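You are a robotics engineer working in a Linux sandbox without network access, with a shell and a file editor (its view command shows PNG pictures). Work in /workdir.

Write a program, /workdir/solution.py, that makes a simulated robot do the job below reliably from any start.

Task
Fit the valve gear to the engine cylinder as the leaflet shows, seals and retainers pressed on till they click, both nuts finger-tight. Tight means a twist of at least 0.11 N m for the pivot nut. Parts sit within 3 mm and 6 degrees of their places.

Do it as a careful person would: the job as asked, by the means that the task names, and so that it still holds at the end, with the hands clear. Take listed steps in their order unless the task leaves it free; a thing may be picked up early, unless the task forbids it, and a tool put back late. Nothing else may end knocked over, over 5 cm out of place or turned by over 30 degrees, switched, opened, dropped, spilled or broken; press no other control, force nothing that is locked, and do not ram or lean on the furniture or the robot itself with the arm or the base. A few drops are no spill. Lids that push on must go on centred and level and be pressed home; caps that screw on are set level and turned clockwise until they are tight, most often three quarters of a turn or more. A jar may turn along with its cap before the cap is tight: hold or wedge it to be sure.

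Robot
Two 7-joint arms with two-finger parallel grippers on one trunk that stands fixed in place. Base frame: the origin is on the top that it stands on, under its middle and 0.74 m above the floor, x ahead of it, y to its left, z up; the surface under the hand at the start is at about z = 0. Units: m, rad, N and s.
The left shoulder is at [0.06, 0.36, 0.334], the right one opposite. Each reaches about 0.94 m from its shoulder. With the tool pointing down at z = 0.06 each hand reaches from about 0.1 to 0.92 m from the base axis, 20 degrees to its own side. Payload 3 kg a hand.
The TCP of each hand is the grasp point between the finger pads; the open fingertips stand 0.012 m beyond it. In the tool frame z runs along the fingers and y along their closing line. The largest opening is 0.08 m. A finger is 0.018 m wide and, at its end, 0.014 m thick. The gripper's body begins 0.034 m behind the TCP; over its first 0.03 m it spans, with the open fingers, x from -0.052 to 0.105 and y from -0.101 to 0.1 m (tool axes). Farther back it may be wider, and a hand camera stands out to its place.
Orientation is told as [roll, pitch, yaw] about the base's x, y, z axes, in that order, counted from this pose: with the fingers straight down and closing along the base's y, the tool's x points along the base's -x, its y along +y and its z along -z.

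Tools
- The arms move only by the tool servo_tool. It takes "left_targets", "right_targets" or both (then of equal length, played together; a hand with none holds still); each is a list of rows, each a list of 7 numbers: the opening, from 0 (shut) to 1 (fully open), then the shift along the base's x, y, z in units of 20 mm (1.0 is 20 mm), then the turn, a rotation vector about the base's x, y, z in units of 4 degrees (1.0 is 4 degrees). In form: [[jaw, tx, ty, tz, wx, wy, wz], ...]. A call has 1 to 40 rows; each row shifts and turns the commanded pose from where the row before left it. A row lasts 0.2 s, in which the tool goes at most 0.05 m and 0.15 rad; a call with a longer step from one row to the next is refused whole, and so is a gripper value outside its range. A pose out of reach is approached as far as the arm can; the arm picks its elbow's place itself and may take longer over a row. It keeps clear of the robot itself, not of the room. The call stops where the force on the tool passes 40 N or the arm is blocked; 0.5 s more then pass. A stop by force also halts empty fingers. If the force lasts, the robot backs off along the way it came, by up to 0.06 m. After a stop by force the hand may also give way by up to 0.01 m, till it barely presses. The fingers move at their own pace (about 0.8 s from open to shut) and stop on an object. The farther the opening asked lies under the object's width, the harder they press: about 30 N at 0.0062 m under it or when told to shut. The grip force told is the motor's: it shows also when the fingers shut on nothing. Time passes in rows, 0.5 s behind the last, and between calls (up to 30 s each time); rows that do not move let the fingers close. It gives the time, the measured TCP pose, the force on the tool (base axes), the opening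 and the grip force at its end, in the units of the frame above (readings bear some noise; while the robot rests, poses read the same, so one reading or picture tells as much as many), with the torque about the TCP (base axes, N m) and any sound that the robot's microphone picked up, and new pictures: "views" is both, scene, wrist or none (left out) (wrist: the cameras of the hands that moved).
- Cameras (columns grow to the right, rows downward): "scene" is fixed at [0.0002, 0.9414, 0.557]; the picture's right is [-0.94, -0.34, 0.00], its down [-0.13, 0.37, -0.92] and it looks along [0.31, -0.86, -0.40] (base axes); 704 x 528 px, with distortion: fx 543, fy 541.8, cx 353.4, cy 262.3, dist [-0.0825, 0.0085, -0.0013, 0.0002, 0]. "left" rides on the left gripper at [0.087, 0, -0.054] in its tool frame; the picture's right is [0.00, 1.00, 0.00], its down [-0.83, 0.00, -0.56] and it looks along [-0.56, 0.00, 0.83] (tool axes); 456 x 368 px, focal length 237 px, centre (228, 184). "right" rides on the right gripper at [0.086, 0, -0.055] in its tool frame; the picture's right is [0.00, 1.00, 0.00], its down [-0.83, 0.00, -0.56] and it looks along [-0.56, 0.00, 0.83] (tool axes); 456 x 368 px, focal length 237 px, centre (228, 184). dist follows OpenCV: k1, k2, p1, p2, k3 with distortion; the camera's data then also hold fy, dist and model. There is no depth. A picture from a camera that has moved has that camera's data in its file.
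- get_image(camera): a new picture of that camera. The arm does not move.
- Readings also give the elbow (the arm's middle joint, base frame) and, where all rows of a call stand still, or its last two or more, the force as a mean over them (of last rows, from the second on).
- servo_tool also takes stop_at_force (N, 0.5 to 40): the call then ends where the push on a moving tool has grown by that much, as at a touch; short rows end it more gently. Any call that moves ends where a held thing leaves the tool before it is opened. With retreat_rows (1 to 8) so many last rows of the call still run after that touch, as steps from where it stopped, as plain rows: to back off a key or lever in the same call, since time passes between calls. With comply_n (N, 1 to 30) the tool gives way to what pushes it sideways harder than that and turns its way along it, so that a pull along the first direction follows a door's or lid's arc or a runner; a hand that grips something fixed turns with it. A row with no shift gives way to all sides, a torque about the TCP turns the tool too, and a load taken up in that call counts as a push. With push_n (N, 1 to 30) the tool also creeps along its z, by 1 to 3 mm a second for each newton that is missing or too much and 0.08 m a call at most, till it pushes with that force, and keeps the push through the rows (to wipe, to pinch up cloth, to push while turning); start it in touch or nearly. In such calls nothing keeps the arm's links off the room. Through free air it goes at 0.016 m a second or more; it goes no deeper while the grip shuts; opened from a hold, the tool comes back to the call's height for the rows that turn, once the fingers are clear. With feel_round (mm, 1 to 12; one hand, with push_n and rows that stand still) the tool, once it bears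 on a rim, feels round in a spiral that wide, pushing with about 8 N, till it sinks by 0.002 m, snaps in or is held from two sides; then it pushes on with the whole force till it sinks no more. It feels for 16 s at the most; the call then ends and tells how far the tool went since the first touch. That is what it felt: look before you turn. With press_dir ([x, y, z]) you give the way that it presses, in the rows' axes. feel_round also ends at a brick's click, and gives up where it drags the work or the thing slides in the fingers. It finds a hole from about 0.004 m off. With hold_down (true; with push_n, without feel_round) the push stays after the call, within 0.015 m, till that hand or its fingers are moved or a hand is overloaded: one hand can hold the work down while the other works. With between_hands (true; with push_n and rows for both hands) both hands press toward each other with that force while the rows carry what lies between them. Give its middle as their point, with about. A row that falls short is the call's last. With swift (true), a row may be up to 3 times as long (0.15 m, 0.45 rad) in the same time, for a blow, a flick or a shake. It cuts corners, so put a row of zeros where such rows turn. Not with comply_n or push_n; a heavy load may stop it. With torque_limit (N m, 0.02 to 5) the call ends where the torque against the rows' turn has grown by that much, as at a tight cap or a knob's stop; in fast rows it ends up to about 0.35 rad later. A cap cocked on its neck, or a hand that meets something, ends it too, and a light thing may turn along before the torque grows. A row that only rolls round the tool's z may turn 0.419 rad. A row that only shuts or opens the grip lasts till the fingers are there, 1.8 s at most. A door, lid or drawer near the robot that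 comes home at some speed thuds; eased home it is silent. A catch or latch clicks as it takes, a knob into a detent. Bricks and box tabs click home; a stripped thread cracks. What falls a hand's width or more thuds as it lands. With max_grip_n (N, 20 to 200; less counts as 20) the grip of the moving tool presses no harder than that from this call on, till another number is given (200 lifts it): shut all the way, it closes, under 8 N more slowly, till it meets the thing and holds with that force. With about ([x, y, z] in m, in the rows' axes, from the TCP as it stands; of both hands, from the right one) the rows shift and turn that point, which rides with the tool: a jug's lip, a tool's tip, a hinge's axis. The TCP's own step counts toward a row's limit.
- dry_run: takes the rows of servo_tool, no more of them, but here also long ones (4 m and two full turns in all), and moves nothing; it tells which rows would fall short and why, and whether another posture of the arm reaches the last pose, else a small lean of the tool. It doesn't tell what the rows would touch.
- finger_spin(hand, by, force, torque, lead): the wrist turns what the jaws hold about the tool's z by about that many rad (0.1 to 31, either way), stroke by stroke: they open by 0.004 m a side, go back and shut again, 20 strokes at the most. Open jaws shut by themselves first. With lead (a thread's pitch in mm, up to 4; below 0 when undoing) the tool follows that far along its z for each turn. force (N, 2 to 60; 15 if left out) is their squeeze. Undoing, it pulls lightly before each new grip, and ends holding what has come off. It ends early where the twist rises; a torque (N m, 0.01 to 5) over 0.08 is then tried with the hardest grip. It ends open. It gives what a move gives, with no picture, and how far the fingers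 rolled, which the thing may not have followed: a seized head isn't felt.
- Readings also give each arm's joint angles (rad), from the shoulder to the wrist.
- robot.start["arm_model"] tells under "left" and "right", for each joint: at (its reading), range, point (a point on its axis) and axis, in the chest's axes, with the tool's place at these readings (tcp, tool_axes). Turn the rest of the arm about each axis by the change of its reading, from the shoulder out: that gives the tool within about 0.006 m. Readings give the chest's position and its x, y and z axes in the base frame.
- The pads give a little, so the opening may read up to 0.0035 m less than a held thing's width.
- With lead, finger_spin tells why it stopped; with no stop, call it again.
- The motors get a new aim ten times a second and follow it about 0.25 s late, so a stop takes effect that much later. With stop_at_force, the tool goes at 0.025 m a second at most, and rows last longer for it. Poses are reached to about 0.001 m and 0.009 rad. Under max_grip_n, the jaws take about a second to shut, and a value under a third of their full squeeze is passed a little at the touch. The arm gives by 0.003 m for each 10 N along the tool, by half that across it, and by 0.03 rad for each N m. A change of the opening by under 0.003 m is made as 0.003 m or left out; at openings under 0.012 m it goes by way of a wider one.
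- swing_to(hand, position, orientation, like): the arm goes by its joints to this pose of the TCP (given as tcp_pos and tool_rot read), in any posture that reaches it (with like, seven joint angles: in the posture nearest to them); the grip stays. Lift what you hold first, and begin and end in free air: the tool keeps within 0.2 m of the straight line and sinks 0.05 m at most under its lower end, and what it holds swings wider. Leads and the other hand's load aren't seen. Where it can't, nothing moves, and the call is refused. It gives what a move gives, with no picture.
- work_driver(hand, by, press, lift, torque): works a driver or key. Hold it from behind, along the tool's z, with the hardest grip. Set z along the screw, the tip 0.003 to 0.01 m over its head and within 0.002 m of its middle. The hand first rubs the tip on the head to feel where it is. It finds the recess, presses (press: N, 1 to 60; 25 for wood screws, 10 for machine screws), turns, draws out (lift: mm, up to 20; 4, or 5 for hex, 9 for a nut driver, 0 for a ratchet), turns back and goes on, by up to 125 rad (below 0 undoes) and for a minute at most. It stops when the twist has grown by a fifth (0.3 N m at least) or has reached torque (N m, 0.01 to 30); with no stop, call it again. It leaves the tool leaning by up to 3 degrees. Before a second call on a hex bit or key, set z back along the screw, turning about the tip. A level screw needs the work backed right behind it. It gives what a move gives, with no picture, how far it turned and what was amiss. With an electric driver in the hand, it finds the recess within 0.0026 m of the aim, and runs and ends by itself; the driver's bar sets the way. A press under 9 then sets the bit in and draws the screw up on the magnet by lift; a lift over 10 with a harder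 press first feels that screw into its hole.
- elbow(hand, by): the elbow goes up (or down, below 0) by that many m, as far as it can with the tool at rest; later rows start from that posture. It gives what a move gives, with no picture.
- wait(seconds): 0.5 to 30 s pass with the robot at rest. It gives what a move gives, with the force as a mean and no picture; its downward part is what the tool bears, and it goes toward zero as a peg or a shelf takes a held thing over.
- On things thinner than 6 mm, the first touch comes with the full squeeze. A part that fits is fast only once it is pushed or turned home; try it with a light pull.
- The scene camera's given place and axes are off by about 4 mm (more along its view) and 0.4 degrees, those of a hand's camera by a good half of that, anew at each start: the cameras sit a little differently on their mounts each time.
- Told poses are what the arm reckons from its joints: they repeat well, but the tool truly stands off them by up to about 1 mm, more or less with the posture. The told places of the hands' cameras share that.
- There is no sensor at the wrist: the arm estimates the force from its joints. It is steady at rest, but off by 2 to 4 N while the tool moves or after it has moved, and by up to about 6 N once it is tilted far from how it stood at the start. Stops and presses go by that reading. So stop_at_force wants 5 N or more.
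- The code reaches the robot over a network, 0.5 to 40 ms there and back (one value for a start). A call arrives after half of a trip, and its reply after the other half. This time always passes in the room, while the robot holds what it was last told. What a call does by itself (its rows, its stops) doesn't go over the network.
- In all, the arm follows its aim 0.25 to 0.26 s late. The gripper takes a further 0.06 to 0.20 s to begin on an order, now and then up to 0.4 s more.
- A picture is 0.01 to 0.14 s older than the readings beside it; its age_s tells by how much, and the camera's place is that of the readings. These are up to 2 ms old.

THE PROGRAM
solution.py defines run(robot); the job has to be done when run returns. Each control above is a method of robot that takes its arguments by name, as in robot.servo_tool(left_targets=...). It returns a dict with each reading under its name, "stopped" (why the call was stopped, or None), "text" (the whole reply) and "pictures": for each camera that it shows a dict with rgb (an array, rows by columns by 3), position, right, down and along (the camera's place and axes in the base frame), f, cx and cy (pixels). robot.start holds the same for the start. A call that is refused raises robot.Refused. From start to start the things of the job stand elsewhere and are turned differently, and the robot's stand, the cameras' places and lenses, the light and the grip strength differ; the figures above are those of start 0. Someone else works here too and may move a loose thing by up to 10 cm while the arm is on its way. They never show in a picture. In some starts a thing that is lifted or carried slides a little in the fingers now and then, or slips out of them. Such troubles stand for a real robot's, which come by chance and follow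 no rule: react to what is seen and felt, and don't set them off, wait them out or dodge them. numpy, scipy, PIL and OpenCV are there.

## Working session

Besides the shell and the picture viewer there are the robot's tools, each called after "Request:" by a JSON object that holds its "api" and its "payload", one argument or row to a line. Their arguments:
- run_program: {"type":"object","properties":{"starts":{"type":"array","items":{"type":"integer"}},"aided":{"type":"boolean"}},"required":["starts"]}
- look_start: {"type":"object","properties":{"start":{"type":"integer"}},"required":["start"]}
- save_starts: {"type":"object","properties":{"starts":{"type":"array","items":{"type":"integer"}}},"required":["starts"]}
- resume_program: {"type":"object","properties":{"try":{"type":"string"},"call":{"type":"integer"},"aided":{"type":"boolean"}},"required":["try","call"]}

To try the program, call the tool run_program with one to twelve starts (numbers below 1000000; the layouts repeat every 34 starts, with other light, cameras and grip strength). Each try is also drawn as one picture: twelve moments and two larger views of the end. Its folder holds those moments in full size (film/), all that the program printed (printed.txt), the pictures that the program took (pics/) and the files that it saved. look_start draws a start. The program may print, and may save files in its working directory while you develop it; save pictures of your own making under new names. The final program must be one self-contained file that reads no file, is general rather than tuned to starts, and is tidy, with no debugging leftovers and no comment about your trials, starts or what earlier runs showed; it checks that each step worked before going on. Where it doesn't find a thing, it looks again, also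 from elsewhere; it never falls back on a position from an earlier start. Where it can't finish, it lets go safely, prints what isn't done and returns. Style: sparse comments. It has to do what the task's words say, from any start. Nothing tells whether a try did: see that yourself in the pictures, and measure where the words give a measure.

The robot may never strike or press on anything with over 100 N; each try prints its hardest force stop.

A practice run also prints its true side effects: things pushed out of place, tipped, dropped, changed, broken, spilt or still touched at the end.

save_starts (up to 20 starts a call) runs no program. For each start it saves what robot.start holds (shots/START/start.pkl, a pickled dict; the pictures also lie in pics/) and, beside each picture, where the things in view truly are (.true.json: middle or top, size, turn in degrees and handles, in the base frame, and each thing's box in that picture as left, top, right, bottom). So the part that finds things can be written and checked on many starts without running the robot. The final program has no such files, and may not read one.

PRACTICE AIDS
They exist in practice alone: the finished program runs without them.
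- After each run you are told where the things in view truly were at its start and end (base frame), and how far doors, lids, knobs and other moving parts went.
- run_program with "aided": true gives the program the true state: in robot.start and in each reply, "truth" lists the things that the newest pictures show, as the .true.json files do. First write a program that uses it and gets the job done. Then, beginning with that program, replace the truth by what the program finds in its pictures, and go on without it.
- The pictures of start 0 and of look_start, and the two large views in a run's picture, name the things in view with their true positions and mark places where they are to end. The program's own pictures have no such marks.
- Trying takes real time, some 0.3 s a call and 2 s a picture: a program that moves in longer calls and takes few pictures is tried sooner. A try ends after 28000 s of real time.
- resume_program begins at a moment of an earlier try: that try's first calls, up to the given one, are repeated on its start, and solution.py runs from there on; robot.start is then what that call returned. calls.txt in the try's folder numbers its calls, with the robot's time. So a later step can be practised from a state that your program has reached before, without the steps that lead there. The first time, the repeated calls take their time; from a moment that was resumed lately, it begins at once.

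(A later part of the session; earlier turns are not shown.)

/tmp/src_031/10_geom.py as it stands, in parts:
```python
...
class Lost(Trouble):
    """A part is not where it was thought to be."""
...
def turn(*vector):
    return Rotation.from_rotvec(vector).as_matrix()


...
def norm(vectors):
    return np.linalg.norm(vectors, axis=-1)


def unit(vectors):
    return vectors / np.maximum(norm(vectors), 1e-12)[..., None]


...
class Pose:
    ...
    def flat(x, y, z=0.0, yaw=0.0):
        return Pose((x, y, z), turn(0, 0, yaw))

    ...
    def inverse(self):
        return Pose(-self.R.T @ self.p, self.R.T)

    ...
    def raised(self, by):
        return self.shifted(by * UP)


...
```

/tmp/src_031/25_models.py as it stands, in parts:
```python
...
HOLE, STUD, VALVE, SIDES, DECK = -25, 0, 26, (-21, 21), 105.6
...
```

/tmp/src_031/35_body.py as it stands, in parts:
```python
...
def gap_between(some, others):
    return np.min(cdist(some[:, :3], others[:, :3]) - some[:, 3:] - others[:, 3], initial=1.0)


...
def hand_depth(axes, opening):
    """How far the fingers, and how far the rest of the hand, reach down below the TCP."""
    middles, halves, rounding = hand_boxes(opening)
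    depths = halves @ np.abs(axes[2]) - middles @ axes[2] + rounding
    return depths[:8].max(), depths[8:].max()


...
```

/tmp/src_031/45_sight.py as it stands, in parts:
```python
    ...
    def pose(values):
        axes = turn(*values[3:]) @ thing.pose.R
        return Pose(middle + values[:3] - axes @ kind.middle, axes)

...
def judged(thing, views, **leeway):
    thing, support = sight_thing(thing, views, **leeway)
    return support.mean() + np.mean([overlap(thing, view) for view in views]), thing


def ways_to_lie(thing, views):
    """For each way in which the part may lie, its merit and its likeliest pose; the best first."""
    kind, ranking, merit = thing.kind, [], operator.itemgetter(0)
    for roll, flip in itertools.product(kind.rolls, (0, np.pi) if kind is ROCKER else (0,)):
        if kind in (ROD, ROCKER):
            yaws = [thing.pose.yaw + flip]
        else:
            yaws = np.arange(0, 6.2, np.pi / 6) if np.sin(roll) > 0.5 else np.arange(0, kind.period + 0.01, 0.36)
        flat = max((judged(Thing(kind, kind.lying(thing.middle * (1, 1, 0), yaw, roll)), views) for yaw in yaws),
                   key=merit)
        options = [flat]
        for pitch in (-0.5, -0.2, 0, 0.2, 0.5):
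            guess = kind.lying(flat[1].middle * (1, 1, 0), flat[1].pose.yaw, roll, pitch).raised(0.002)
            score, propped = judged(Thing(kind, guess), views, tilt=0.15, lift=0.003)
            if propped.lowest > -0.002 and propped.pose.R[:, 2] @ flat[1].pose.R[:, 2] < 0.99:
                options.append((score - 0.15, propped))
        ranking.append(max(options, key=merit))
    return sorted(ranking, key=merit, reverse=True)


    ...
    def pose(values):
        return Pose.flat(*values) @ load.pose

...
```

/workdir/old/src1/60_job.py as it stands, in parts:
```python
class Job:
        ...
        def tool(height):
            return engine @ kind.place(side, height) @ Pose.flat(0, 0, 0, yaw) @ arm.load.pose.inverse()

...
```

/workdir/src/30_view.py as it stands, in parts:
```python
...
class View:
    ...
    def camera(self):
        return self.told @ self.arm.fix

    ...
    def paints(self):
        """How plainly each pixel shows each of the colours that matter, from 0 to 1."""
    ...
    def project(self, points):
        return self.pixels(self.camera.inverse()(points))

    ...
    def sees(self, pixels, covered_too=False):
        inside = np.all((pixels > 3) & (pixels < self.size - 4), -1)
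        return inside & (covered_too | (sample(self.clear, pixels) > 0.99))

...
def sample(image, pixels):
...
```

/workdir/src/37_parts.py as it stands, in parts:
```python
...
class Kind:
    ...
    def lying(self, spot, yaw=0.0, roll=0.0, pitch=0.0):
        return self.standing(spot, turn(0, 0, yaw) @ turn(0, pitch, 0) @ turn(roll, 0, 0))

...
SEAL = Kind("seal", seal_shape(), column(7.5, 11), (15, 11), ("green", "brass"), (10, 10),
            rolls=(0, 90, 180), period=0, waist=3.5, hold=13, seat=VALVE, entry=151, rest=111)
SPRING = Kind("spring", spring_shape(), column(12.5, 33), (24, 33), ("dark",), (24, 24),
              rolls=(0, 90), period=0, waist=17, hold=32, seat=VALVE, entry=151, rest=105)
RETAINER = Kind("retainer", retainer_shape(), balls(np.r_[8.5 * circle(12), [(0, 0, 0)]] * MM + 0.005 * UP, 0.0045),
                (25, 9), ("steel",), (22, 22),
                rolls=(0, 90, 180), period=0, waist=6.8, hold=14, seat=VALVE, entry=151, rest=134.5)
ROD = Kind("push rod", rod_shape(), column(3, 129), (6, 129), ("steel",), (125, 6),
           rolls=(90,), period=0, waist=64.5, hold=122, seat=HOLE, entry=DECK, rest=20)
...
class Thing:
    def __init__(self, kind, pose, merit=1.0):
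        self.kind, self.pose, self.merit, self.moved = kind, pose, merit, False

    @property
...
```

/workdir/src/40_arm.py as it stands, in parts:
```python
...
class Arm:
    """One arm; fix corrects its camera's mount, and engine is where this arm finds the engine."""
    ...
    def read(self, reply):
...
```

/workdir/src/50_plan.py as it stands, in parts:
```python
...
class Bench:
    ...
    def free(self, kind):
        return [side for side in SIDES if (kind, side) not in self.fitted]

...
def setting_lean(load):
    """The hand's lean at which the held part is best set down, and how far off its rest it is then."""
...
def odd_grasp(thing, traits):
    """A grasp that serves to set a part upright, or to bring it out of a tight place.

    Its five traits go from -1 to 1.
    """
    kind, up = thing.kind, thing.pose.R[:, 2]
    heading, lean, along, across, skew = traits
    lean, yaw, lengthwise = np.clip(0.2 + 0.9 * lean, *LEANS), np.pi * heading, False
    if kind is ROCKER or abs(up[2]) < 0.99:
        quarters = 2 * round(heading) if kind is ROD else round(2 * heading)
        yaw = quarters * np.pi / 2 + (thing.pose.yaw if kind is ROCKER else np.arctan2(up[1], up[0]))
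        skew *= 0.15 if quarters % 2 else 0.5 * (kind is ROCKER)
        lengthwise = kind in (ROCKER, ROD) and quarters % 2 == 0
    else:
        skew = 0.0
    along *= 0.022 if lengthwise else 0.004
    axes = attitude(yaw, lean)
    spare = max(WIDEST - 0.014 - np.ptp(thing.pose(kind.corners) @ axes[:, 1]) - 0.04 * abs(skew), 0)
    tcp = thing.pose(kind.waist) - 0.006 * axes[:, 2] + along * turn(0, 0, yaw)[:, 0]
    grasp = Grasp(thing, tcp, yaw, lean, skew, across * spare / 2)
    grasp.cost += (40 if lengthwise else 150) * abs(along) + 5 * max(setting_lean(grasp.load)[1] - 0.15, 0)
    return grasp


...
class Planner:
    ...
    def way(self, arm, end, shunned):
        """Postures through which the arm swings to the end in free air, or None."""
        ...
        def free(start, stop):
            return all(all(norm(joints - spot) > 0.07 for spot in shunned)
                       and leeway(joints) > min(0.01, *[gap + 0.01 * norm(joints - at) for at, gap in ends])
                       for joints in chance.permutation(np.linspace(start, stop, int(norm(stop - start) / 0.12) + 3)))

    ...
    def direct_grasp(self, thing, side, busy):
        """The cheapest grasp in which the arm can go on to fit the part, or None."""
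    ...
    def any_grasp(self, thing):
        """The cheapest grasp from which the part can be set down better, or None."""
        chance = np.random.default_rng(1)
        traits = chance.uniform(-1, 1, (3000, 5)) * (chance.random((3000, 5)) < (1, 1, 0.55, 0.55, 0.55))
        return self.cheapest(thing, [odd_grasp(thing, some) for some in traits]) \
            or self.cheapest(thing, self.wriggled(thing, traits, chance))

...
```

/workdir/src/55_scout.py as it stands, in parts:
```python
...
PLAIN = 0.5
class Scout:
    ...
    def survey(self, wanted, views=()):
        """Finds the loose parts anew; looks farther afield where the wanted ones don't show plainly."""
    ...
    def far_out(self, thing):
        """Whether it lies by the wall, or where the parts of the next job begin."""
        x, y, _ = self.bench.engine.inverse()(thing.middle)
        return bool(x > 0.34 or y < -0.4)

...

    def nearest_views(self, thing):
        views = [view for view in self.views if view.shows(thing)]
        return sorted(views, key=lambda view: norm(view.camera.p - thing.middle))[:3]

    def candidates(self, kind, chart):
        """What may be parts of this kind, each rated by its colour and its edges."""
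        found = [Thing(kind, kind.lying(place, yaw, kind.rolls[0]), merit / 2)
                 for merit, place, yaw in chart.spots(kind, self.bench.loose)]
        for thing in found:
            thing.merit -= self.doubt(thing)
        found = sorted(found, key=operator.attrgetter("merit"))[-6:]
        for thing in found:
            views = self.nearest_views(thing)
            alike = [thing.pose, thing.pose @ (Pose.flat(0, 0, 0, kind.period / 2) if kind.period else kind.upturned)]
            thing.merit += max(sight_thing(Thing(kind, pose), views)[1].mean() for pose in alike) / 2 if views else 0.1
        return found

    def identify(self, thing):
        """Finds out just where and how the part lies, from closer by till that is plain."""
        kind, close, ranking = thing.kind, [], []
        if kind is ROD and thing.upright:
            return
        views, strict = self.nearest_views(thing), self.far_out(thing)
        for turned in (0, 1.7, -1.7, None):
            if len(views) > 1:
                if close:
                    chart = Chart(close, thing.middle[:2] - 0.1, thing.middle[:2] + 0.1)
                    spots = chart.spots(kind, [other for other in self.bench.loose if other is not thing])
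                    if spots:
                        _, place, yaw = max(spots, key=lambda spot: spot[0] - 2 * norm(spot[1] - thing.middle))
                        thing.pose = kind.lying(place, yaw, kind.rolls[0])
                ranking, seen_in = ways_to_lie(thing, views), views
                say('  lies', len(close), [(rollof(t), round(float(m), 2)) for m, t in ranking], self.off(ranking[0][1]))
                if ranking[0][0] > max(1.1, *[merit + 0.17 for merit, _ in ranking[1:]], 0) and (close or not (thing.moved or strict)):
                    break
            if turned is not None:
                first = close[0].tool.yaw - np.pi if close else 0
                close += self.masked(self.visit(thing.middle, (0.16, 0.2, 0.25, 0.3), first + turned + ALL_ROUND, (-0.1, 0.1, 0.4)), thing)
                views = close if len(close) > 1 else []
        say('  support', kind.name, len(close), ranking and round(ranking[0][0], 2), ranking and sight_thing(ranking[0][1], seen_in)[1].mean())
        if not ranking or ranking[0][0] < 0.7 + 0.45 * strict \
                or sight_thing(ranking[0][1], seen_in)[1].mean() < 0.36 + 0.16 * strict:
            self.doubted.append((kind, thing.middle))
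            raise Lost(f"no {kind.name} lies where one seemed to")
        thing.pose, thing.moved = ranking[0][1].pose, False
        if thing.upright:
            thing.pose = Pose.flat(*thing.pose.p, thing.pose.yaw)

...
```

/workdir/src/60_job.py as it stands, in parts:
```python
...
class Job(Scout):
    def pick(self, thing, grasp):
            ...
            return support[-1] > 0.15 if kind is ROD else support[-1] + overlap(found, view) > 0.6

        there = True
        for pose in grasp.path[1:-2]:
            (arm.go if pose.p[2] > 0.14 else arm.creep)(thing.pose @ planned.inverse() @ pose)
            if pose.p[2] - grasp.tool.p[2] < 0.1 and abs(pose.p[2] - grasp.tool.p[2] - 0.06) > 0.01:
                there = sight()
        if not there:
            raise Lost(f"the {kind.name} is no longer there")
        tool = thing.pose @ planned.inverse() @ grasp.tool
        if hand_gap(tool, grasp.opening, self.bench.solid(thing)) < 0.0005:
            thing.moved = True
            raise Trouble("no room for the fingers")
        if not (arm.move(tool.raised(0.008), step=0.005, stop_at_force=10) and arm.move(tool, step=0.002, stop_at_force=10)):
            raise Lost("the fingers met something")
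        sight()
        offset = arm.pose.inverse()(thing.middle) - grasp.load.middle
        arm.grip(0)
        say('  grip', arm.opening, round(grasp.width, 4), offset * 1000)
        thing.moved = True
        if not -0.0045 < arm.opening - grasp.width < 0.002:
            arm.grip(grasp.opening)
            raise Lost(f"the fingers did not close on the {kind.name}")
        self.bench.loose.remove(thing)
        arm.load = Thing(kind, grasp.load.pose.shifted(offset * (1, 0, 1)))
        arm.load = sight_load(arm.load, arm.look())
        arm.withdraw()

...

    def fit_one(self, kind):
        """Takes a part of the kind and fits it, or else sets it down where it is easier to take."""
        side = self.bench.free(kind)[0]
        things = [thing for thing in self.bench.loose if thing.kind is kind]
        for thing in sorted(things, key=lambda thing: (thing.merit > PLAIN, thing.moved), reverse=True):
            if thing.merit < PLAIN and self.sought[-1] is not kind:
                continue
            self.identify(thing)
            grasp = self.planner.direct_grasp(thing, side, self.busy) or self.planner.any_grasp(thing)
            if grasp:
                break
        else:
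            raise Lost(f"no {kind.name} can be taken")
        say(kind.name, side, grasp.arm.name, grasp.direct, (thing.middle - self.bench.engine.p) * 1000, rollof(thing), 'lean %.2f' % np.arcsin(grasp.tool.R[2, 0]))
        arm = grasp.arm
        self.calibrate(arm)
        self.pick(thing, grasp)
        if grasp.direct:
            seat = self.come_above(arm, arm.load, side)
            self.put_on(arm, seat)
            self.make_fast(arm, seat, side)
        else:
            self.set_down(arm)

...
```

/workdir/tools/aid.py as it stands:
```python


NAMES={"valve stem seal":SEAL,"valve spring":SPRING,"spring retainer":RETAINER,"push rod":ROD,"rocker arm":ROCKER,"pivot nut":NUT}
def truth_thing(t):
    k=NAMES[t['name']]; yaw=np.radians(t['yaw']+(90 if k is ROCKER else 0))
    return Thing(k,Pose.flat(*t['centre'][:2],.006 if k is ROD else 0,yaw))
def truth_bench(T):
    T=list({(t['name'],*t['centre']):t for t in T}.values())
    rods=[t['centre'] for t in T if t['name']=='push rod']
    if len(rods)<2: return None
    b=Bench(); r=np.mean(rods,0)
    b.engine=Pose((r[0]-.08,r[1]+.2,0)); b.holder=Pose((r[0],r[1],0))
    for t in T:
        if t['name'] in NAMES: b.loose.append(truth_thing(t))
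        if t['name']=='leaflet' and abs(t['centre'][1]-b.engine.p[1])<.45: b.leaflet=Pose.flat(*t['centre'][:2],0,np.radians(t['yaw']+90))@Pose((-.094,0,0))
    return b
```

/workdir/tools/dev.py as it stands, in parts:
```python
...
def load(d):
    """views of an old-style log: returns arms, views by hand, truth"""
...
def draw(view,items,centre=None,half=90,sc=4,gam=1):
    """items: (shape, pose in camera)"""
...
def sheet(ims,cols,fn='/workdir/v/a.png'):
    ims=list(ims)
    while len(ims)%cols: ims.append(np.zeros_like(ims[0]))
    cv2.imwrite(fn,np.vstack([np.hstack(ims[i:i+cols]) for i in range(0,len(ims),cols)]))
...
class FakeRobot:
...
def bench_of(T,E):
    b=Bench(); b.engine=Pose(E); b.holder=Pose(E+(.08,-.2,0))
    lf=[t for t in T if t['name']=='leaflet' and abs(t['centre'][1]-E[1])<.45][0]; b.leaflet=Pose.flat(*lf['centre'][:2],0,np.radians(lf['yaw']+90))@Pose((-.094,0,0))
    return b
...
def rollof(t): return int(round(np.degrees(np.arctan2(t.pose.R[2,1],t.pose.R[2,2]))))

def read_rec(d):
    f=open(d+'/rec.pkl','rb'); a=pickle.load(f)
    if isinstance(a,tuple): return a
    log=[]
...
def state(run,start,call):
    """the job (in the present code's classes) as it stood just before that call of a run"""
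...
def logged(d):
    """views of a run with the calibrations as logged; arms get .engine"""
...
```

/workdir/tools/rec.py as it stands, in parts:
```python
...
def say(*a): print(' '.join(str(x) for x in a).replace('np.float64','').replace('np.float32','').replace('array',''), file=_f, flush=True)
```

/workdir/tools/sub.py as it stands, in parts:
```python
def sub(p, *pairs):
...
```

```bash
cd /workdir && cat > /tmp/t10.py <<'E'
exec(open('/workdir/tools/dev.py').read())
st,log=read_rec('/workdir/runs/034_start151')
rb=FakeRobot(st); a=Arm(rb,'right')
for i in range(108,114):
    n,k,o=log[i]
    if 'right_tcp_pos' in o:
        a.read(o); print(i,n,a.pose.p*1000,a.opening, 'waist in tool',a.pose.inverse()(np.array([.3402-.09079+.001,.08+.0608,.0035]))*1000, hand_depth(a.pose.R,a.opening))
for t in log[110][2].get('truth',[]):
    if 'seal' in t['name'] or 'spring' in t['name']: print(t['name'],t['centre'])
E
OMP_NUM_THREADS=1 python3 /tmp/t10.py; grep -h -A7 "False" runs/03[0-4]_start*/log.txt | grep "False\|grip\|TROUB" | awk '/False/{l=$0} /grip/{if(l)print l, "|", $0; l=""}' | sed 's/\[[^]]*\]//' | cut -c1-80 | awk '{print}' | sort | head -120
```

```text
108 servo_tool [245.7 148.1  22.9] 0.0282 waist in tool [-6.31  1.26 20.26] (np.float64(0.014566560061644133), np.float64(-1.0309363266532319e-05))
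109 servo_tool [245.7 147.8  15.3] 0.0282 waist in tool [-1.5   1.07 14.39] (np.float64(0.014564046759555863), np.float64(0.00012701573863289125))
111 servo_tool [245.7 147.6  15.2] 0.0 waist in tool [-1.56  0.99 14.21] (np.float64(0.014563208095459811), np.float64(0.00013983703425289509))
112 servo_tool [245.7 147.7  15.1] 0.0282 waist in tool [-1.44  1.06 14.18] (np.float64(0.014584390397654936), np.float64(0.00013983703425289509))
113 servo_tool [261.  165.2 225.7] 0.0282 waist in tool [-134.85   53.61  170.36] (np.float64(0.018076013321218533), np.float64(0.0026276900989261566))
valve spring [0.327, 0.227, 0.017]
valve spring [0.239, 0.103, 0.017]
valve stem seal [0.45, 0.012, 0.006]
spring retainer [0.228, 0.161, 0.005]
valve stem seal [0.252, 0.142, 0.006]
spring retainer [0.293, 0.277, 0.005]
nut -21 left False  0 lean -0.02 |   grip 0.0155 0.0175 [0.25 0.32 0.23]
nut -21 left False  0 lean -0.35 |   grip 0.0154 0.0169 [0.24 0.48 0.04]
nut -21 left False  0 lean 0.61 |   grip 0.0173 0.0178 [ 0.36  0.27 -0.69]
nut -21 left False  90 lean -0.04 |   grip 0.0172 0.0182 [ 0.28 -0.01  0.18]
nut -21 left False  90 lean -0.07 |   grip 0.0174 0.0182 [ 0.1   0.43 -0.95]
nut -21 left False  90 lean -0.55 |   grip 0.0177 0.0182 [ 0.48  0.13 -0.27]
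nut -21 left False  90 lean 0.87 |   grip 0.0177 0.0182 [-0.03  0.38 -0.19]
nut -21 right False  0 lean -0.18 |   grip 0.0155 0.017 [-0.12 -0.34 -0.42]
nut -21 right False  0 lean -0.18 |   grip 0.0175 0.018 [ 0.26 -0.26  0.02]
nut -21 right False  0 lean -0.31 |   grip 0.0155 0.0171 [-0.66  0.36  0.42]
nut -21 right False  0 lean -0.42 |   grip 0.0177 0.0182 [-0.17 -0.01 -0.03]
nut -21 right False  0 lean 0.05 |   grip 0.0177 0.0179 [ 0.04  0.04 -0.63]
nut -21 right False  90 lean 0.43 |   grip 0.0175 0.0182 [ -0.52 -22.41  -0.71]
nut 21 left False  0 lean -0.09 |   grip 0.0174 0.0177 [-0.02  0.04 -0.51]
nut 21 left False  0 lean -0.23 |   grip 0.017 0.0173 [ 0.82 -0.01 -0.26]
nut 21 left False  0 lean -0.44 |   grip 0.0155 0.0173 [ 0.23 -0.13  0.12]
nut 21 left False  0 lean -0.51 |   grip 0.0175 0.0182 [0.06 0.37 0.07]
nut 21 left False  0 lean 0.76 |   grip 0.0175 0.0181 [ 0.18 -0.21 -0.32]
nut 21 left False  90 lean -0.08 |   grip 0.0173 0.0182 [-0.38 23.06 -0.13]
nut 21 left False  90 lean -0.11 |   grip 0.0175 0.0182 [ 0.45 -0.67 -0.37]
nut 21 left False  90 lean -0.17 |   grip 0.0176 0.0182 [ 0.75  0.17 -0.81]
nut 21 left False  90 lean -0.24 |   grip 0.0177 0.0182 [-0.26 -0.58 -0.36]
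nut 21 left False  90 lean 0.62 |   grip 0.0177 0.0182 [ 0.73 -0.05  0.34]
nut 21 right False  0 lean -0.18 |   grip 0.0156 0.0174 [ 0.15 -0.59  0.21]
nut 21 right False  0 lean -0.45 |   grip 0.0155 0.0164 [-0.07  0.18  0.9 ]
nut 21 right False  0 lean -0.50 |   grip 0.0176 0.0182 [-0.05  0.31 -0.22]
nut 21 right False  0 lean 0.03 |   grip 0.0155 0.016 [-0.12  0.06 -0.2 ]
nut 21 right False  0 lean 0.03 |   grip 0.0155 0.0162 [ 0.06  0.24 -0.31]
nut 21 right False  90 lean -0.55 |   grip 0.0156 0.0154 [-0.03 18.86  0.12]
push rod -21 left False  90 lean 0.00 |   grip 0.0045 0.006 [-0.08  0.05  0.05]
push rod -21 left False  90 lean 0.00 |   grip 0.0047 0.006 [ 0.1  -0.3   0.52]
push rod -21 left False  90 lean 0.30 |   grip 0.0042 0.006 [ 0.25 -0.33  0.88]
push rod 21 left False  90 lean 0.00 |   grip 0.0044 0.006 [ 0.43 -0.47 -0.57]
push rod 21 left False  90 lean 0.00 |   grip 0.0044 0.006 [-0.11  0.04 -0.13]
push rod 21 left False  90 lean 0.21 |   grip 0.0044 0.006 [ -0.44 -30.39   0.27
push rod 21 left False  90 lean 0.46 |   grip 0.0045 0.006 [-0.94 -0.34  0.19]
push rod 21 right False  90 lean 0.01 |   grip 0.0047 0.006 [-0.41 -0.67  0.54]
push rod 21 right False  90 lean 0.47 |   grip 0.0047 0.006 [ 0.04 -0.64 -0.01]
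push rod 21 right False  90 lean 0.47 |   grip 0.0047 0.006 [-0.62 -1.24  0.22]
retainer -21 left False  -180 lean 0.90 |   grip 0.0229 0.0249 [-0.54  0.18  0.1
retainer -21 left False  -180 lean 0.90 |   grip 0.0237 0.0246 [-0.13 -0.04  0.0
retainer -21 left False  0 lean -0.35 |   grip 0.0238 0.0247 [0.13 0.   0.19]
retainer -21 left False  0 lean 0.71 |   grip 0.0231 0.025 [ 0.43  0.1  -0.31]
retainer -21 right False  -180 lean -0.55 |   grip 0.023 0.0246 [0.16 0.51 0.27]
retainer -21 right False  0 lean -0.31 |   grip 0.0233 0.025 [ 0.32 -0.12 -0.75]
retainer -21 right False  0 lean -0.40 |   grip 0.0238 0.0247 [ 0.28 -0.24 -0.61
retainer 21 left False  0 lean 0.19 |   grip 0.0239 0.0248 [-0.98 -0.25  0.2 ]
retainer 21 left False  0 lean 0.59 |   grip 0.0238 0.0249 [-0.12 -0.21  0.72]
retainer 21 left False  0 lean 0.61 |   grip 0.0238 0.025 [-0.25  0.6   0.25]
retainer 21 left False  0 lean 0.72 |   grip 0.0237 0.0246 [-0.16  0.75 -0.05]
retainer 21 left False  0 lean 0.88 |   grip 0.0238 0.0248 [-0.09 -0.37  0.47]
retainer 21 left False  0 lean 0.90 |   grip 0.0236 0.0247 [-0.09 -0.23  0.05]
retainer 21 right False  -180 lean 0.90 |   grip 0.0231 0.0249 [-0.36 -0.11  0.4
retainer 21 right False  0 lean -0.01 |   grip 0.0235 0.0249 [  0.54 -20.09   0.
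retainer 21 right False  0 lean -0.03 |   grip 0.0235 0.0249 [-0.39  0.28 -0.18]
retainer 21 right False  0 lean -0.20 |   grip 0.024 0.025 [ 0.01 -0.12  0.08]
retainer 21 right False  0 lean -0.40 |   grip 0.0237 0.025 [-0.05  0.35 -0.03]
retainer 21 right False  0 lean 0.01 |   grip 0.0235 0.0249 [ -0.11 -20.59   0.3
retainer 21 right False  1 lean -0.01 |   grip 0.0235 0.0247 [-0.05  0.26 -0.05]
retainer 21 right False  1 lean 0.84 |   grip 0.0237 0.0249 [-0.25  0.07  0.15]
rocker arm -21 left False  0 lean -0.05 |   grip 0.065 0.066 [ 0.49 -0.06  1.02]
rocker arm -21 left False  0 lean 0.00 |   grip 0.065 0.066 [ 0.24 -0.07 -0.24]
rocker arm -21 left False  0 lean 0.02 |   grip 0.0175 0.0181 [-0.1  -5.04 -0.48
rocker arm -21 left False  0 lean 0.02 |   grip 0.0651 0.066 [ 0.64 -0.09 -0.75]
rocker arm -21 left False  0 lean 0.06 |   grip 0.0174 0.0181 [-0.04 16.78 -0.83
rocker arm -21 left False  0 lean 0.30 |   grip 0.0174 0.0181 [0.18 0.61 0.9 ]
rocker arm -21 left False  0 lean 0.53 |   grip 0.0176 0.0181 [-0.06  0.27 -0.12
rocker arm -21 left False  0 lean 0.57 |   grip 0.0174 0.0181 [-0.53  1.47  0.51
rocker arm -21 left False  180 lean 0.90 |   grip 0.0177 0.0181 [ 0.31 -0.   -0.
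rocker arm -21 right False  0 lean -0.00 |   grip 0.0651 0.066 [-0.61  0.55  0.1
rocker arm -21 right False  0 lean -0.24 |   grip 0.0173 0.0181 [ 0.09  0.24 -0.
rocker arm -21 right False  0 lean 0.00 |   grip 0.065 0.066 [ 0.25  0.06 -0.26]
rocker arm 21 left False  -180 lean 0.90 |   grip 0.0647 0.066 [ 0.47 -0.43 -0.6
rocker arm 21 left False  0 lean 0.00 |   grip 0.065 0.066 [ 0.3   0.45 -0.52]
rocker arm 21 left False  0 lean 0.02 |   grip 0.0174 0.0181 [-0.57 -0.13  0.32]
rocker arm 21 left False  0 lean 0.03 |   grip 0.0174 0.0181 [ 0.1  -0.21 -0.06]
rocker arm 21 left False  0 lean 0.03 |   grip 0.0174 0.0181 [-0.36 -0.01 -0.46]
rocker arm 21 left False  0 lean 0.07 |   grip 0.0653 0.066 [-0.01 -0.16 -0.55]
rocker arm 21 left False  180 lean 0.90 |   grip 0.0174 0.0181 [0.19 0.38 0.03]
rocker arm 21 left False  90 lean -0.55 |   grip 0.0647 0.066 [-0.27 -0.52 -0.12
rocker arm 21 right False  0 lean -0.04 |   grip 0.0651 0.066 [ 0.13  0.05 -0.06
rocker arm 21 right False  0 lean -0.07 |   grip 0.0173 0.0181 [0.22 0.28 0.51]
rocker arm 21 right False  0 lean -0.09 |   grip 0.0655 0.066 [-0.19  0.64  0.62
rocker arm 21 right False  0 lean -0.10 |   grip 0.0651 0.066 [-0.43 -0.01  0.65
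rocker arm 21 right False  0 lean -0.18 |   grip 0.0651 0.066 [-0.59  0.07  0.54
rocker arm 21 right False  0 lean -0.23 |   grip 0.0176 0.0181 [-0.42 -0.5   0.2
rocker arm 21 right False  0 lean -0.24 |   grip 0.0176 0.0181 [-0.49 -0.14  0.0
rocker arm 21 right False  0 lean -0.31 |   grip 0.0176 0.0181 [-0.54  0.19  0.6
rocker arm 21 right False  0 lean 0.04 |   grip 0.0172 0.0181 [-0.33 -0.41 -0.28
rocker arm 21 right False  0 lean 0.21 |   grip 0.0158 0.0181 [ 0.09  1.01 -0.15
seal -21 left False  -180 lean 0.90 |   grip 0.0139 0.0145 [0.34 0.31 0.  ]
seal -21 left False  0 lean 0.11 |   grip 0.0137 0.0145 [-0.55  0.16 -0.07]
seal -21 left False  0 lean 0.90 |   grip 0.0 0.0146 [ 0.77 -9.86  0.63]
seal -21 left False  0 lean 0.90 |   grip 0.0125 0.0144 [-0.48  0.49  0.54]
seal -21 left False  100 lean -0.55 |   grip 0.0136 0.0143 [-0.05  0.67 -0.25]
seal -21 left False  103 lean -0.43 |   grip 0.0136 0.0145 [-0.34 13.47 -0.01]
seal -21 left False  90 lean 0.38 |   grip 0.0138 0.0146 [-0.34  0.06  0.38]
seal -21 left False  99 lean -0.10 |   grip 0.0135 0.0143 [-0.03  0.07  0.53]
seal -21 right False  0 lean -0.01 |   grip 0.0134 0.0144 [0.04 0.07 0.14]
seal -21 right False  0 lean -0.03 |   grip 0.0137 0.0146 [ 0.57 -0.15 -0.51]
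seal -21 right False  0 lean -0.12 |   grip 0.0135 0.0146 [-0.35 -0.06  0.17]
seal -21 right False  0 lean -0.21 |   grip 0.0135 0.0143 [-0.43  0.49  0.01]
seal -21 right False  0 lean -0.37 |   grip 0.0134 0.0146 [ 0.42 -0.18 -0.33]
seal -21 right False  0 lean -0.38 |   grip 0.0135 0.0143 [ 0.85  0.51 -0.59]
seal -21 right False  0 lean 0.01 |   grip 0.0134 0.0143 [-0.48  0.25 -0.17]
seal -21 right False  0 lean 0.03 |   grip 0.0136 0.0146 [ 0.06  0.56 -0.08]
seal -21 right False  0 lean 0.05 |   grip 0.0134 0.0146 [-0.32 -0.15  0.27]
seal -21 right False  0 lean 0.05 |   grip 0.0136 0.0146 [-0.1   0.19  0.34]
seal -21 right False  0 lean 0.72 |   grip 0.0 0.0146 [-0.14 -0.38  0.34]
seal -21 right False  180 lean -0.55 |   grip 0.0136 0.0146 [ 0.41 -0.22  0.17]
seal 21 left False  -180 lean -0.55 |   grip 0.0136 0.0146 [-0.51 -0.02 -0.16]
seal 21 left False  -180 lean -0.55 |   grip 0.0173 0.0145 [-2.26 -1.35  1.52]
seal 21 left False  -180 lean 0.90 |   grip 0.0136 0.0146 [-0.8  -0.12 -0.42]
seal 21 left False  0 lean -0.07 |   grip 0.0136 0.0146 [0.86 0.28 0.19]
seal 21 left False  0 lean 0.13 |   grip 0.0138 0.0145 [ 0.06 -0.12  0.18]
seal 21 left False  180 lean 0.90 |   grip 0.0138 0.0145 [-0.28  0.5  -0.57]
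seal 21 left False  90 lean -0.51 |   grip 0.0138 0.0146 [-0.06  0.51 -1.69]
seal 21 left False  90 lean -0.55 |   grip 0.0134 0.0146 [-0.1  -0.43  0.42]
seal 21 left False  90 lean -0.55 |   grip 0.0135 0.0146 [ 0.06 -0.48 -0.2 ]
seal 21 left False  90 lean 0.02 |   grip 0.0137 0.0145 [-0.08  1.83  0.15]
```

```bash
cd /workdir && for k in seal spring retainer "push rod" "rocker arm" nut; do echo "== $k"; grep -h -B1 "  support $k" runs/03[34]_start*/log.txt | awk '/lies/{t=$0; sub(/.*T\[/,"",t); split(t,a,/[],]/); e=sqrt(a[1]^2+a[2]^2)} /support/{if ($(NF-1)!="[]") printf "%s %.2f %.2f\n", (e<8?"true":"BOGUS"), $(NF-1), $NF}' | sort -k1,1 -k2,2n | awk '{if($1=="true"){n++; if(n<=6)printf "[%s %s] ",$2,$3} else b=b" ("$2" "$3")"} END{print "\n n="n, "bogus:", b}' | cut -c1-500; done
```

```text
== seal
[0.61 0.28] [0.63 0.34] [0.79 0.56] [0.82 0.42] [0.84 0.37] [0.87 0.43] 
 n=79 bogus:  (0.21 0.04) (0.27 0.07) (0.36 0.05) (0.71 0.24) (0.72 0.23) (0.72 0.28) (0.78 0.26) (0.85 0.38)
== spring
[1.13 0.49] [1.20 0.61] [1.23 0.47] [1.23 0.48] [1.24 0.54] [1.26 0.55] 
 n=70 bogus:  (1.49 0.74)
== retainer
[0.55 0.38] [0.63 0.45] [0.65 0.38] [0.90 0.50] [1.03 0.66] [1.06 0.50] 
 n=59 bogus:  (0.25 0.12) (0.37 0.20) (0.45 0.05) (0.61 0.29) (0.66 0.34) (0.92 0.21) (1.42 0.68) (1.53 0.86)
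== push rod
[0.70 0.45] [0.74 0.32] [0.78 0.48] [0.78 0.48] [0.82 0.44] [0.83 0.36] 
 n=18 bogus:  (0.50 0.46)
== rocker arm
[1.26 0.45] [1.28 0.45] [1.32 0.51] [1.35 0.70] [1.38 0.61] [1.39 0.55] 
 n=55 bogus: 
== nut
[0.63 0.32] [0.64 0.31] [0.69 0.36] [0.77 0.34] [1.02 0.41] [1.20 0.75] 
 n=58 bogus:  (0.50 0.18) (0.56 0.32) (0.58 0.21) (0.62 0.23) (0.67 0.28)
```

```bash
cd /workdir && cp -r src /tmp/src_034 && cat > /tmp/e1.py <<'E'
exec(open('/workdir/tools/sub.py').read())
sub('src/50_plan.py',
("""    grasp.cost += (40 if lengthwise else 150) * abs(along) + 5 * max(setting_lean(grasp.load)[1] - 0.15, 0)
""","""    x, _, z = grasp.load.pose(kind.waist)
    off_pads = max(abs(x) - 0.007, z - 0.01, 0)
    grasp.cost += 40 * abs(along) if lengthwise else 150 * abs(along) + 800 * off_pads
    grasp.cost += 5 * max(setting_lean(grasp.load)[1] - 0.15, 0)
"""))
sub('src/37_parts.py',
("""        self.kind, self.pose, self.merit, self.moved = kind, pose, merit, False
""","""        self.kind, self.pose, self.merit, self.moved, self.first_pose = kind, pose, merit, False, pose
"""))
sub('src/55_scout.py',
("""    def nearest_views(self, thing):""","""    def lost(self, thing, why):
        \"\"\"Notes that the part's place was tried in vain.\"\"\"
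        self.doubted.append((thing.kind, thing.first_pose(thing.kind.middle)))
        return Lost(why)

    def nearest_views(self, thing):"""),
("""        found = sorted(found, key=operator.attrgetter("merit"))[-6:]
""","""        found.sort(key=operator.attrgetter("merit"))
        found = found[-6:] + [thing for thing in found[:-6] if self.far_out(thing)][-2:]
"""),
("""    def identify(self, thing):""","""    def identify(self, thing, follow=True):"""),
("""                        thing.pose = kind.lying(place, yaw, kind.rolls[0])
""","""                        jump = norm((place - thing.middle)[:2]) > 0.04
                        thing.pose = kind.lying(place, yaw, kind.rolls[0])
                        if jump and follow:
                            thing.moved = True
                            return self.identify(thing, False)
"""),
("""            self.doubted.append((kind, thing.middle))
            raise Lost(f"no {kind.name} lies where one seemed to")""","""            raise self.lost(thing, f"no {kind.name} lies where one seemed to")"""))
sub('src/60_job.py',
("""raise Lost(f"the {kind.name} is no longer there")""","""raise self.lost(thing, f"the {kind.name} is no longer there")"""),
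("""raise Lost("the fingers met something")""","""raise self.lost(thing, "the fingers met something")"""),
("""raise Lost(f"the fingers did not close on the {kind.name}")""","""raise self.lost(thing, f"the fingers did not close on the {kind.name}")"""),
(("    def fit_one(self, kind):","        say(kind.name, side"),'''    def choose(self, kind, side):
        """What to take next, and how: a part of the kind, or else one that lies in its way."""
        things = [thing for thing in self.bench.loose
                  if thing.kind is kind and (thing.merit > PLAIN or self.sought[-1] is kind)]
        for thing in sorted(things, key=lambda thing: (thing.merit > PLAIN, thing.moved), reverse=True):
            self.identify(thing)
            grasp = self.planner.direct_grasp(thing, side, self.busy) or self.planner.any_grasp(thing)
            if grasp:
                return thing, grasp
        others = [other for other in self.bench.loose if other.kind not in (kind, ROD) and other.merit > PLAIN]
        gaps = [min((gap_between(other.solid, thing.solid) for thing in things), default=1) for other in others]
        for gap, other in sorted(zip(gaps, others), key=operator.itemgetter(0)):
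            if gap < 0.04:
                self.identify(other)
                grasp = self.planner.any_grasp(other)
                if grasp:
                    return other, grasp
        raise Lost(f"no {kind.name} can be taken")

    def fit_one(self, kind):
        """Takes a part and fits it, or else sets it down where it is easier to take."""
        side = self.bench.free(kind)[0]
        thing, grasp = self.choose(kind, side)
        say(thing.kind.name, side'''))
E
cat tools/sub.py; python3 /tmp/e1.py; sed -n '/def fit_one/,/def take_up/p' src/60_job.py
```

```text
def sub(p, *pairs):
    s=open(p).read()
    for a,b in pairs:
        if isinstance(a,tuple):
            i=s.index(a[0]); j=s.index(a[1],i) if a[1] else len(s); s=s[:i]+b+s[j:]
        else:
            assert a in s,(p,a); s=s.replace(a,b)
    open(p,'w').write(s)
    def fit_one(self, kind):
        """Takes a part and fits it, or else sets it down where it is easier to take."""
        side = self.bench.free(kind)[0]
        thing, grasp = self.choose(kind, side)
        say(thing.kind.name, side        say(kind.name, side, grasp.arm.name, grasp.direct, (thing.middle - self.bench.engine.p) * 1000, rollof(thing), 'lean %.2f' % np.arcsin(grasp.tool.R[2, 0]))
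        arm = grasp.arm
        self.calibrate(arm)
        self.pick(thing, grasp)
        if grasp.direct:
            seat = self.come_above(arm, arm.load, side)
            self.put_on(arm, seat)
            self.make_fast(arm, seat, side)
        else:
            self.set_down(arm)

    def take_up(self, arm, thing, side):
```

```bash
cd /workdir && python3 - <<'E'
exec(open('/workdir/tools/sub.py').read())
sub('src/60_job.py',("say(thing.kind.name, side        say(kind.name, side,","say(thing.kind.name, side,"))
E
cat > /tmp/t11.py <<'E'
exec(open('/workdir/tools/dev.py').read())
import time
job=state(34,151,100)
th=min([t for t in job.bench.loose if t.kind is SEAL],key=lambda t:norm(t.middle-(.25,.14,0)))
g=job.planner.any_grasp(th); print('upright',th.middle,g and (g.arm.name,np.arcsin(g.tool.R[2,0]),g.load.pose(SEAL.waist)*1000,g.cost))
job=state(34,151,260)
th=min([t for t in job.bench.loose if t.kind is SEAL],key=lambda t:norm(t.middle-(.25,.14,0))); print(th.middle,rollof(th))
for o in sorted(job.bench.loose,key=lambda o:gap_between(o.solid,th.solid))[1:3]:
    t=time.time(); g=job.planner.any_grasp(o); print(o.kind.name,gap_between(o.solid,th.solid),g and (g.arm.name,np.arcsin(g.tool.R[2,0]),g.cost),time.time()-t)
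    if g:
        job.bench.loose.remove(o)
        g=job.planner.any_grasp(th); print('then',g and (g.arm.name,np.arcsin(g.tool.R[2,0]),g.cost,g.opening))
E
OMP_NUM_THREADS=1 python3 /tmp/t11.py
```

```text
MEM 341 CPU 25
MEM 341 CPU 77
upright [0.25 0.14 0.01] ('left', np.float64(-0.31372661992224016), array([-1.52,  0.  , 12.51]), np.float64(3.638464511533119))
[0.26 0.12 0.01] 0
spring 0.007906092524751315 ('right', np.float64(-0.2633383074920439), np.float64(0.5266766149840878)) 1.5192854404449463
then ('right', np.float64(0.8452464644424222), np.float64(2.5393746165679936), np.float64(0.028))
retainer 0.03287542768034993 ('right', np.float64(-0.017528145981730723), np.float64(0.03505629196346144)) 3.1501853466033936
then ('right', np.float64(0.8452464644424222), np.float64(2.5393746165679936), np.float64(0.028))
```

```bash
cd /workdir && cat > /tmp/t12.py <<'E'
exec(open('/workdir/tools/dev.py').read())
import time
d='/workdir/runs/034_start149'
arms,V,log,E=logged(d)
T=[t for v in V[:14] for t in v.truth]
job=Job(FakeRobot(0)); job.bench=job.planner.bench=bench_of(T,E)
c=np.array([.396,-.04,.03])
W=[v for v in V if v.i>700 and v.sees(v.project(c[None]))[0]]
W=sorted(W,key=lambda v:norm(v.camera.p-c))
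print(len(W),[(v.i,round(norm(v.camera.p-c),2),(v.camera.p*100).round()) for v in W[:40:2]])
print([t for t in W[0].truth if t['name']=='push rod'])
pickle.dump([(v.i) for v in W],open('/tmp/w12.pkl','wb'))
ims=[]
seen=[]
for v in W:
    if all(norm(v.camera.p-s.camera.p)>.08 for s in seen): seen.append(v)
for v in seen[:6]:
    p=v.project(c[None])[0].astype(int); x0,y0=np.clip(p-70,0,v.size-140)
    a=v.smooth[y0:y0+140,x0:x0+140,::-1].astype(np.uint8); b=np.dstack([255*v.paints['steel'][y0:y0+140,x0:x0+140]]*3).astype(np.uint8)
    ims.append(cv2.resize(np.vstack([a,b]),None,fx=1.5,fy=1.5))
sheet(ims,6)
E
OMP_NUM_THREADS=1 python3 /tmp/t12.py
```

```text
110 [(811, np.float64(0.17), array([33., -7., 18.])), (808, np.float64(0.2), array([34., -7., 22.])), (746, np.float64(0.2), array([ 34., -10.,  22.])), (992, np.float64(0.21), array([50., -6., 22.])), (922, np.float64(0.24), array([ 44., -18.,  22.])), (1051, np.float64(0.25), array([35., -5., 27.])), (1109, np.float64(0.25), array([34., -7., 27.])), (989, np.float64(0.26), array([49., -6., 27.])), (919, np.float64(0.28), array([ 44., -18.,  27.])), (1160, np.float64(0.29), array([33.,  5., 30.])), (1215, np.float64(0.29), array([33.,  5., 30.])), (977, np.float64(0.29), array([33.,  5., 30.])), (708, np.float64(0.3), array([28., -6., 30.])), (1189, np.float64(0.3), array([28., -6., 30.])), (834, np.float64(0.3), array([28., -6., 30.])), (792, np.float64(0.3), array([29.,  8., 28.])), (1156, np.float64(0.3), array([29.,  8., 28.])), (973, np.float64(0.3), array([29.,  8., 28.])), (1038, np.float64(0.3), array([29.,  8., 28.])), (880, np.float64(0.3), array([28., -6., 30.]))]
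[{'name': 'push rod', 'centre': [0.396, -0.04, 0.03], 'size': [0.006, 0.006, 0.129], 'yaw': -52.0, 'tilt': 70, 'foot_top_z': [0.005, 0.056]}, {'name': 'push rod', 'centre': [0.315, 0.058, 0.085], 'size': [0.006, 0.006, 0.129], 'yaw': -90.0, 'tilt': 0, 'foot_top_z': [0.02, 0.149]}]
```

View /workdir/v/a.png

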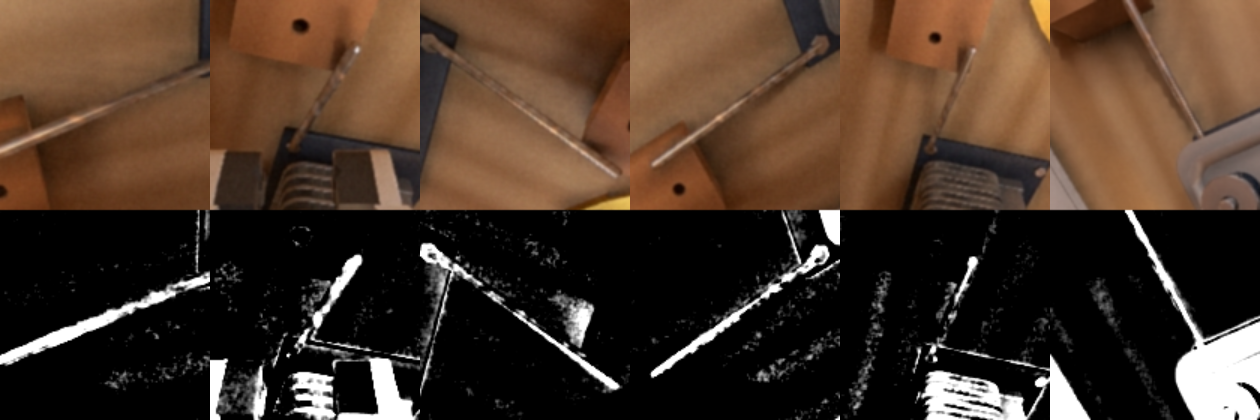

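```bash
cd /workdir && cat > /tmp/e2.py <<'E'
exec(open('/workdir/tools/sub.py').read())
sub('src/45_sight.py',
("""def ways_to_lie(thing, views):""",'''def propped_rod(rod, views):
    """The pose near the rod's own, at any slope, in which it best covers a thin line of steel."""
    chance, ticks = np.random.default_rng(0), np.linspace(-0.06, 0.06, 13)[:, None, None]
    ends = rod.pose([(0, 0, 0), (0, 0, ROD.height)])
    for spread in 0.02, 0.02, 0.01, 0.01, 0.005, 0.002:
        trials = ends + chance.normal(0, 1, (2000, 2, 3)) * np.linspace(0, spread, 2000)[:, None, None]
        trials[..., 2] = np.abs(trials[..., 2])
        middles, ways, merit = trials.mean(1), unit(trials[:, 1] - trials[:, 0]), 0
        for view in views:
            paint = cv2.GaussianBlur(view.paints["steel"] * view.beside_fingers, (0, 0), 200 * spread)
            aside = (0.006 + 0.5 * spread) * unit(np.cross(ways, middles - view.camera.p))
            on, *beside = (sample(paint, view.project(middles + ticks * ways + k * aside)) for k in (0, 1, -1))
            merit += np.maximum(on - np.maximum(*beside), 0).mean(0) ** 0.5
        middle, way = middles[merit.argmax()], ways[merit.argmax()]
        ends = middle + np.outer((-0.5, 0.5), way) * ROD.height
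    return Pose(ends[0], turn(0, 0, np.arctan2(way[0], -way[1])) @ turn(np.arccos(way[2]), 0, 0))


def ways_to_lie(thing, views):'''),
(("        options = [flat]","        ranking.append(max(options"),'''        options, spot, yaw = [flat], flat[1].middle * (1, 1, 0), flat[1].pose.yaw
        for guess in [propped_rod(flat[1], views)] if kind is ROD else \\
                [kind.lying(spot, yaw, roll, pitch).raised(0.002) for pitch in (-0.5, -0.2, 0, 0.2, 0.5)]:
            score, propped = judged(Thing(kind, guess), views, tilt=0.02 if kind is ROD else 0.15, lift=0.003)
            slope = propped.pose.R[:, 2] @ flat[1].pose.R[:, 2]
            if propped.lowest > -0.002 and slope < (0.999 if kind is ROD else 0.99):
                options.append((score - 0.15, propped))
'''))
sub('src/55_scout.py',
("""            thing.merit += max(sight""","""            if kind is ROD and views:
                alike[1] = propped_rod(thing, views)
            thing.merit += max(sight"""))
E
python3 /tmp/e2.py; cat > /tmp/t13.py <<'E'
exec(open('/workdir/tools/dev.py').read())
import time
d='/workdir/runs/034_start149'
arms,V,log,E=logged(d)
T=[t for v in V[:14] for t in v.truth]
c=np.array([.396,-.04,.03]); I={v.i:v for v in V}
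idx=[v.i for v in V if v.i>560]
for lo in (560,700,790,880,970,1050,1150):
    job=Job(FakeRobot(0)); job.bench=job.planner.bench=bench_of(T,E); job.visit=lambda *a,**k:[]; job.short_of=lambda k:False
    job.bench.fitted=[(k,s) for k in (SEAL,SPRING,RETAINER) for s in SIDES]+[(ROD,-21)]
    W=[v for v in V if lo<v.i and v.camera.p[2]>.25][:10]
    _s=say; say=lambda *a:0; t0=time.time(); job.survey(ROD,W); say=_s
    th=[t for t in job.bench.loose if t.kind is ROD][0]
    print(lo,round(time.time()-t0,1),round(float(th.merit),2),((th.middle-c)*1000).round())
    if norm(th.middle-c)<.06:
        it=iter([I[811],I[992],I[746]]); job.visit=lambda *a,**k:[next(it)]
        try:
            job.identify(th); print('    ->',((th.middle-c)*1000).round(1),np.degrees(np.arccos(th.pose.R[2,2])))
        except Lost as e: print(e)
job.arms[0].engine=job.arms[1].engine=job.bench.engine
for g in (job.planner.direct_grasp(th,21,job.busy),job.planner.any_grasp(th)):
    print(g and (g.arm.name,g.tool.p,np.arcsin(g.tool.R[2,0]),g.cost))
E
OMP_NUM_THREADS=1 python3 /tmp/t13.py
```

```text
560 8.7 0.23 [ 133. -460.  -27.]
700 8.2 0.31 [ 31. 539. -27.]
790 8.5 0.21 [  6. -10. -27.]
  lies 2 [(93, 0.69)] 
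  lies 3 [(92, 0.65)] 
  support push rod 3 0.65 0.37327509576168083
no push rod lies where one seemed to
880 8.5 0.47 [  3.  14. -27.]
  lies 2 [(94, 0.57)] 
  lies 3 [(90, 0.6)] 
  support push rod 3 0.6 0.2972984429972676
no push rod lies where one seemed to
970 7.8 0.48 [ 256. -146.  -27.]
1050 8.6 0.24 [ 221. -401.  -27.]
1150 8.0 0.56 [ 247. -139.  -27.]
None
('right', array([ 0.64, -0.18,  0.01]), np.float64(0.002007175099770969), np.float64(0.0))
```

```bash
cd /workdir && cat > /tmp/t14.py <<'E'
exec(open('/workdir/tools/dev.py').read())
import time
d='/workdir/runs/034_start149'
arms,V,log,E=logged(d)
c=np.array([.396,-.04,.03]); I={v.i:v for v in V}
W=[I[811],I[992],I[746]]
ims=[]
for off,dy in (((.006,-.01),0),((.003,.014),.3),((-.015,0),-.3)):
    th=Thing(ROD,ROD.lying(np.r_[c[:2]+off,0],np.radians(-52+90)+dy,np.pi/2))
    p=Thing(ROD,propped_rod(th,W)); print(((p.middle-c)*1000).round(),p.pose.R[:,2],th.pose.R[:,2],judged(p,W,tilt=.02,lift=.003)[0])
ims=[draw(v,[(ROD.shape,v.camera.inverse()@p.pose),(ROD.shape,v.camera.inverse()@th.pose)],centre=ROD.middle,half=100,sc=2) for v in W]
sheet(ims,3)
E
OMP_NUM_THREADS=1 python3 /tmp/t14.py
```

```text
[ 3.  2. -6.] [ 0.05 -0.99  0.14] [ 0.62 -0.79  0.  ] 0.7166169133870783
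[ 4.  2. -7.] [ 0.06 -0.99  0.12] [ 0.82 -0.57  0.  ] 0.7061207674843557
[  6.   2. -13.] [ 0.11 -0.99  0.01] [ 0.36 -0.93  0.  ] 0.7014012241337668
```

View /workdir/v/a.png

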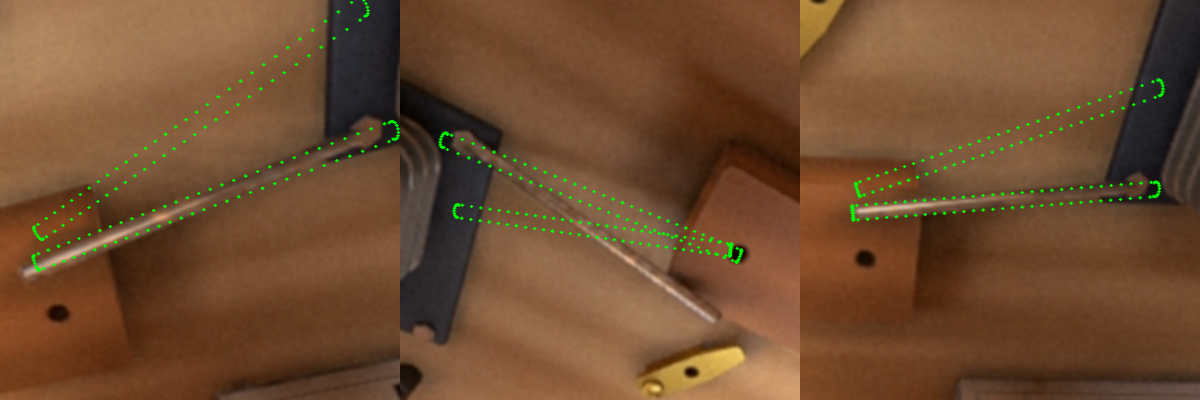

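```bash
cd /workdir && cat > /tmp/e3.py <<'E'
exec(open('/workdir/tools/sub.py').read())
sub('src/45_sight.py',
(("    for spread in 0.02, 0.02","        trials[..., 2] = np.abs"),'''    for spread, eye in itertools.product((0.02, 0.01, 0.004, 0.002), [view.camera.p for view in views]):
        steps = chance.normal(0, spread, (1500, 2, 3)) + chance.normal(0, 0.025, (1500, 2, 1)) * unit(ends - eye)
        trials = ends + steps * np.linspace(0, 1, 1500)[:, None, None]
'''))
E
python3 /tmp/e3.py; OMP_NUM_THREADS=1 python3 /tmp/t14.py;  OMP_NUM_THREADS=1 python3 /tmp/t13.py
```

```text
[-0. -1.  4.] [-0.03 -0.94  0.33] [ 0.62 -0.79  0.  ] 0.9934007448551542
[ 3. -5. -5.] [ 0.28 -0.89 -0.37] [ 0.82 -0.57  0.  ] 0.6218799406979649
[-0.  3.  2.] [-0.04 -0.93  0.36] [ 0.36 -0.93  0.  ] 0.9888107683546838
560 8.3 0.23 [ 133. -460.  -27.]
700 7.9 0.31 [ 31. 539. -27.]
790 7.8 0.21 [  6. -10. -27.]
  lies 2 [(110, 0.92)] 
  lies 3 [(110, 0.87)] 
  support push rod 3 0.87 0.5299453762021448
    -> [-0.   2.   0.1] 109.71577456622992
880 7.0 0.47 [  3.  14. -27.]
  lies 2 [(110, 0.79)] 
  lies 3 [(109, 0.78)] 
  support push rod 3 0.78 0.5078110723740521
    -> [-0.1 10.2 -2.5] 109.20298886427612
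970 6.3 0.47 [ 256. -146.  -27.]
1050 7.2 0.22 [ 258. -401.  -27.]
1150 7.5 0.5 [ 247. -139.  -27.]
None
('right', array([ 0.64, -0.18,  0.01]), np.float64(0.002007175099770969), np.float64(0.0))
```

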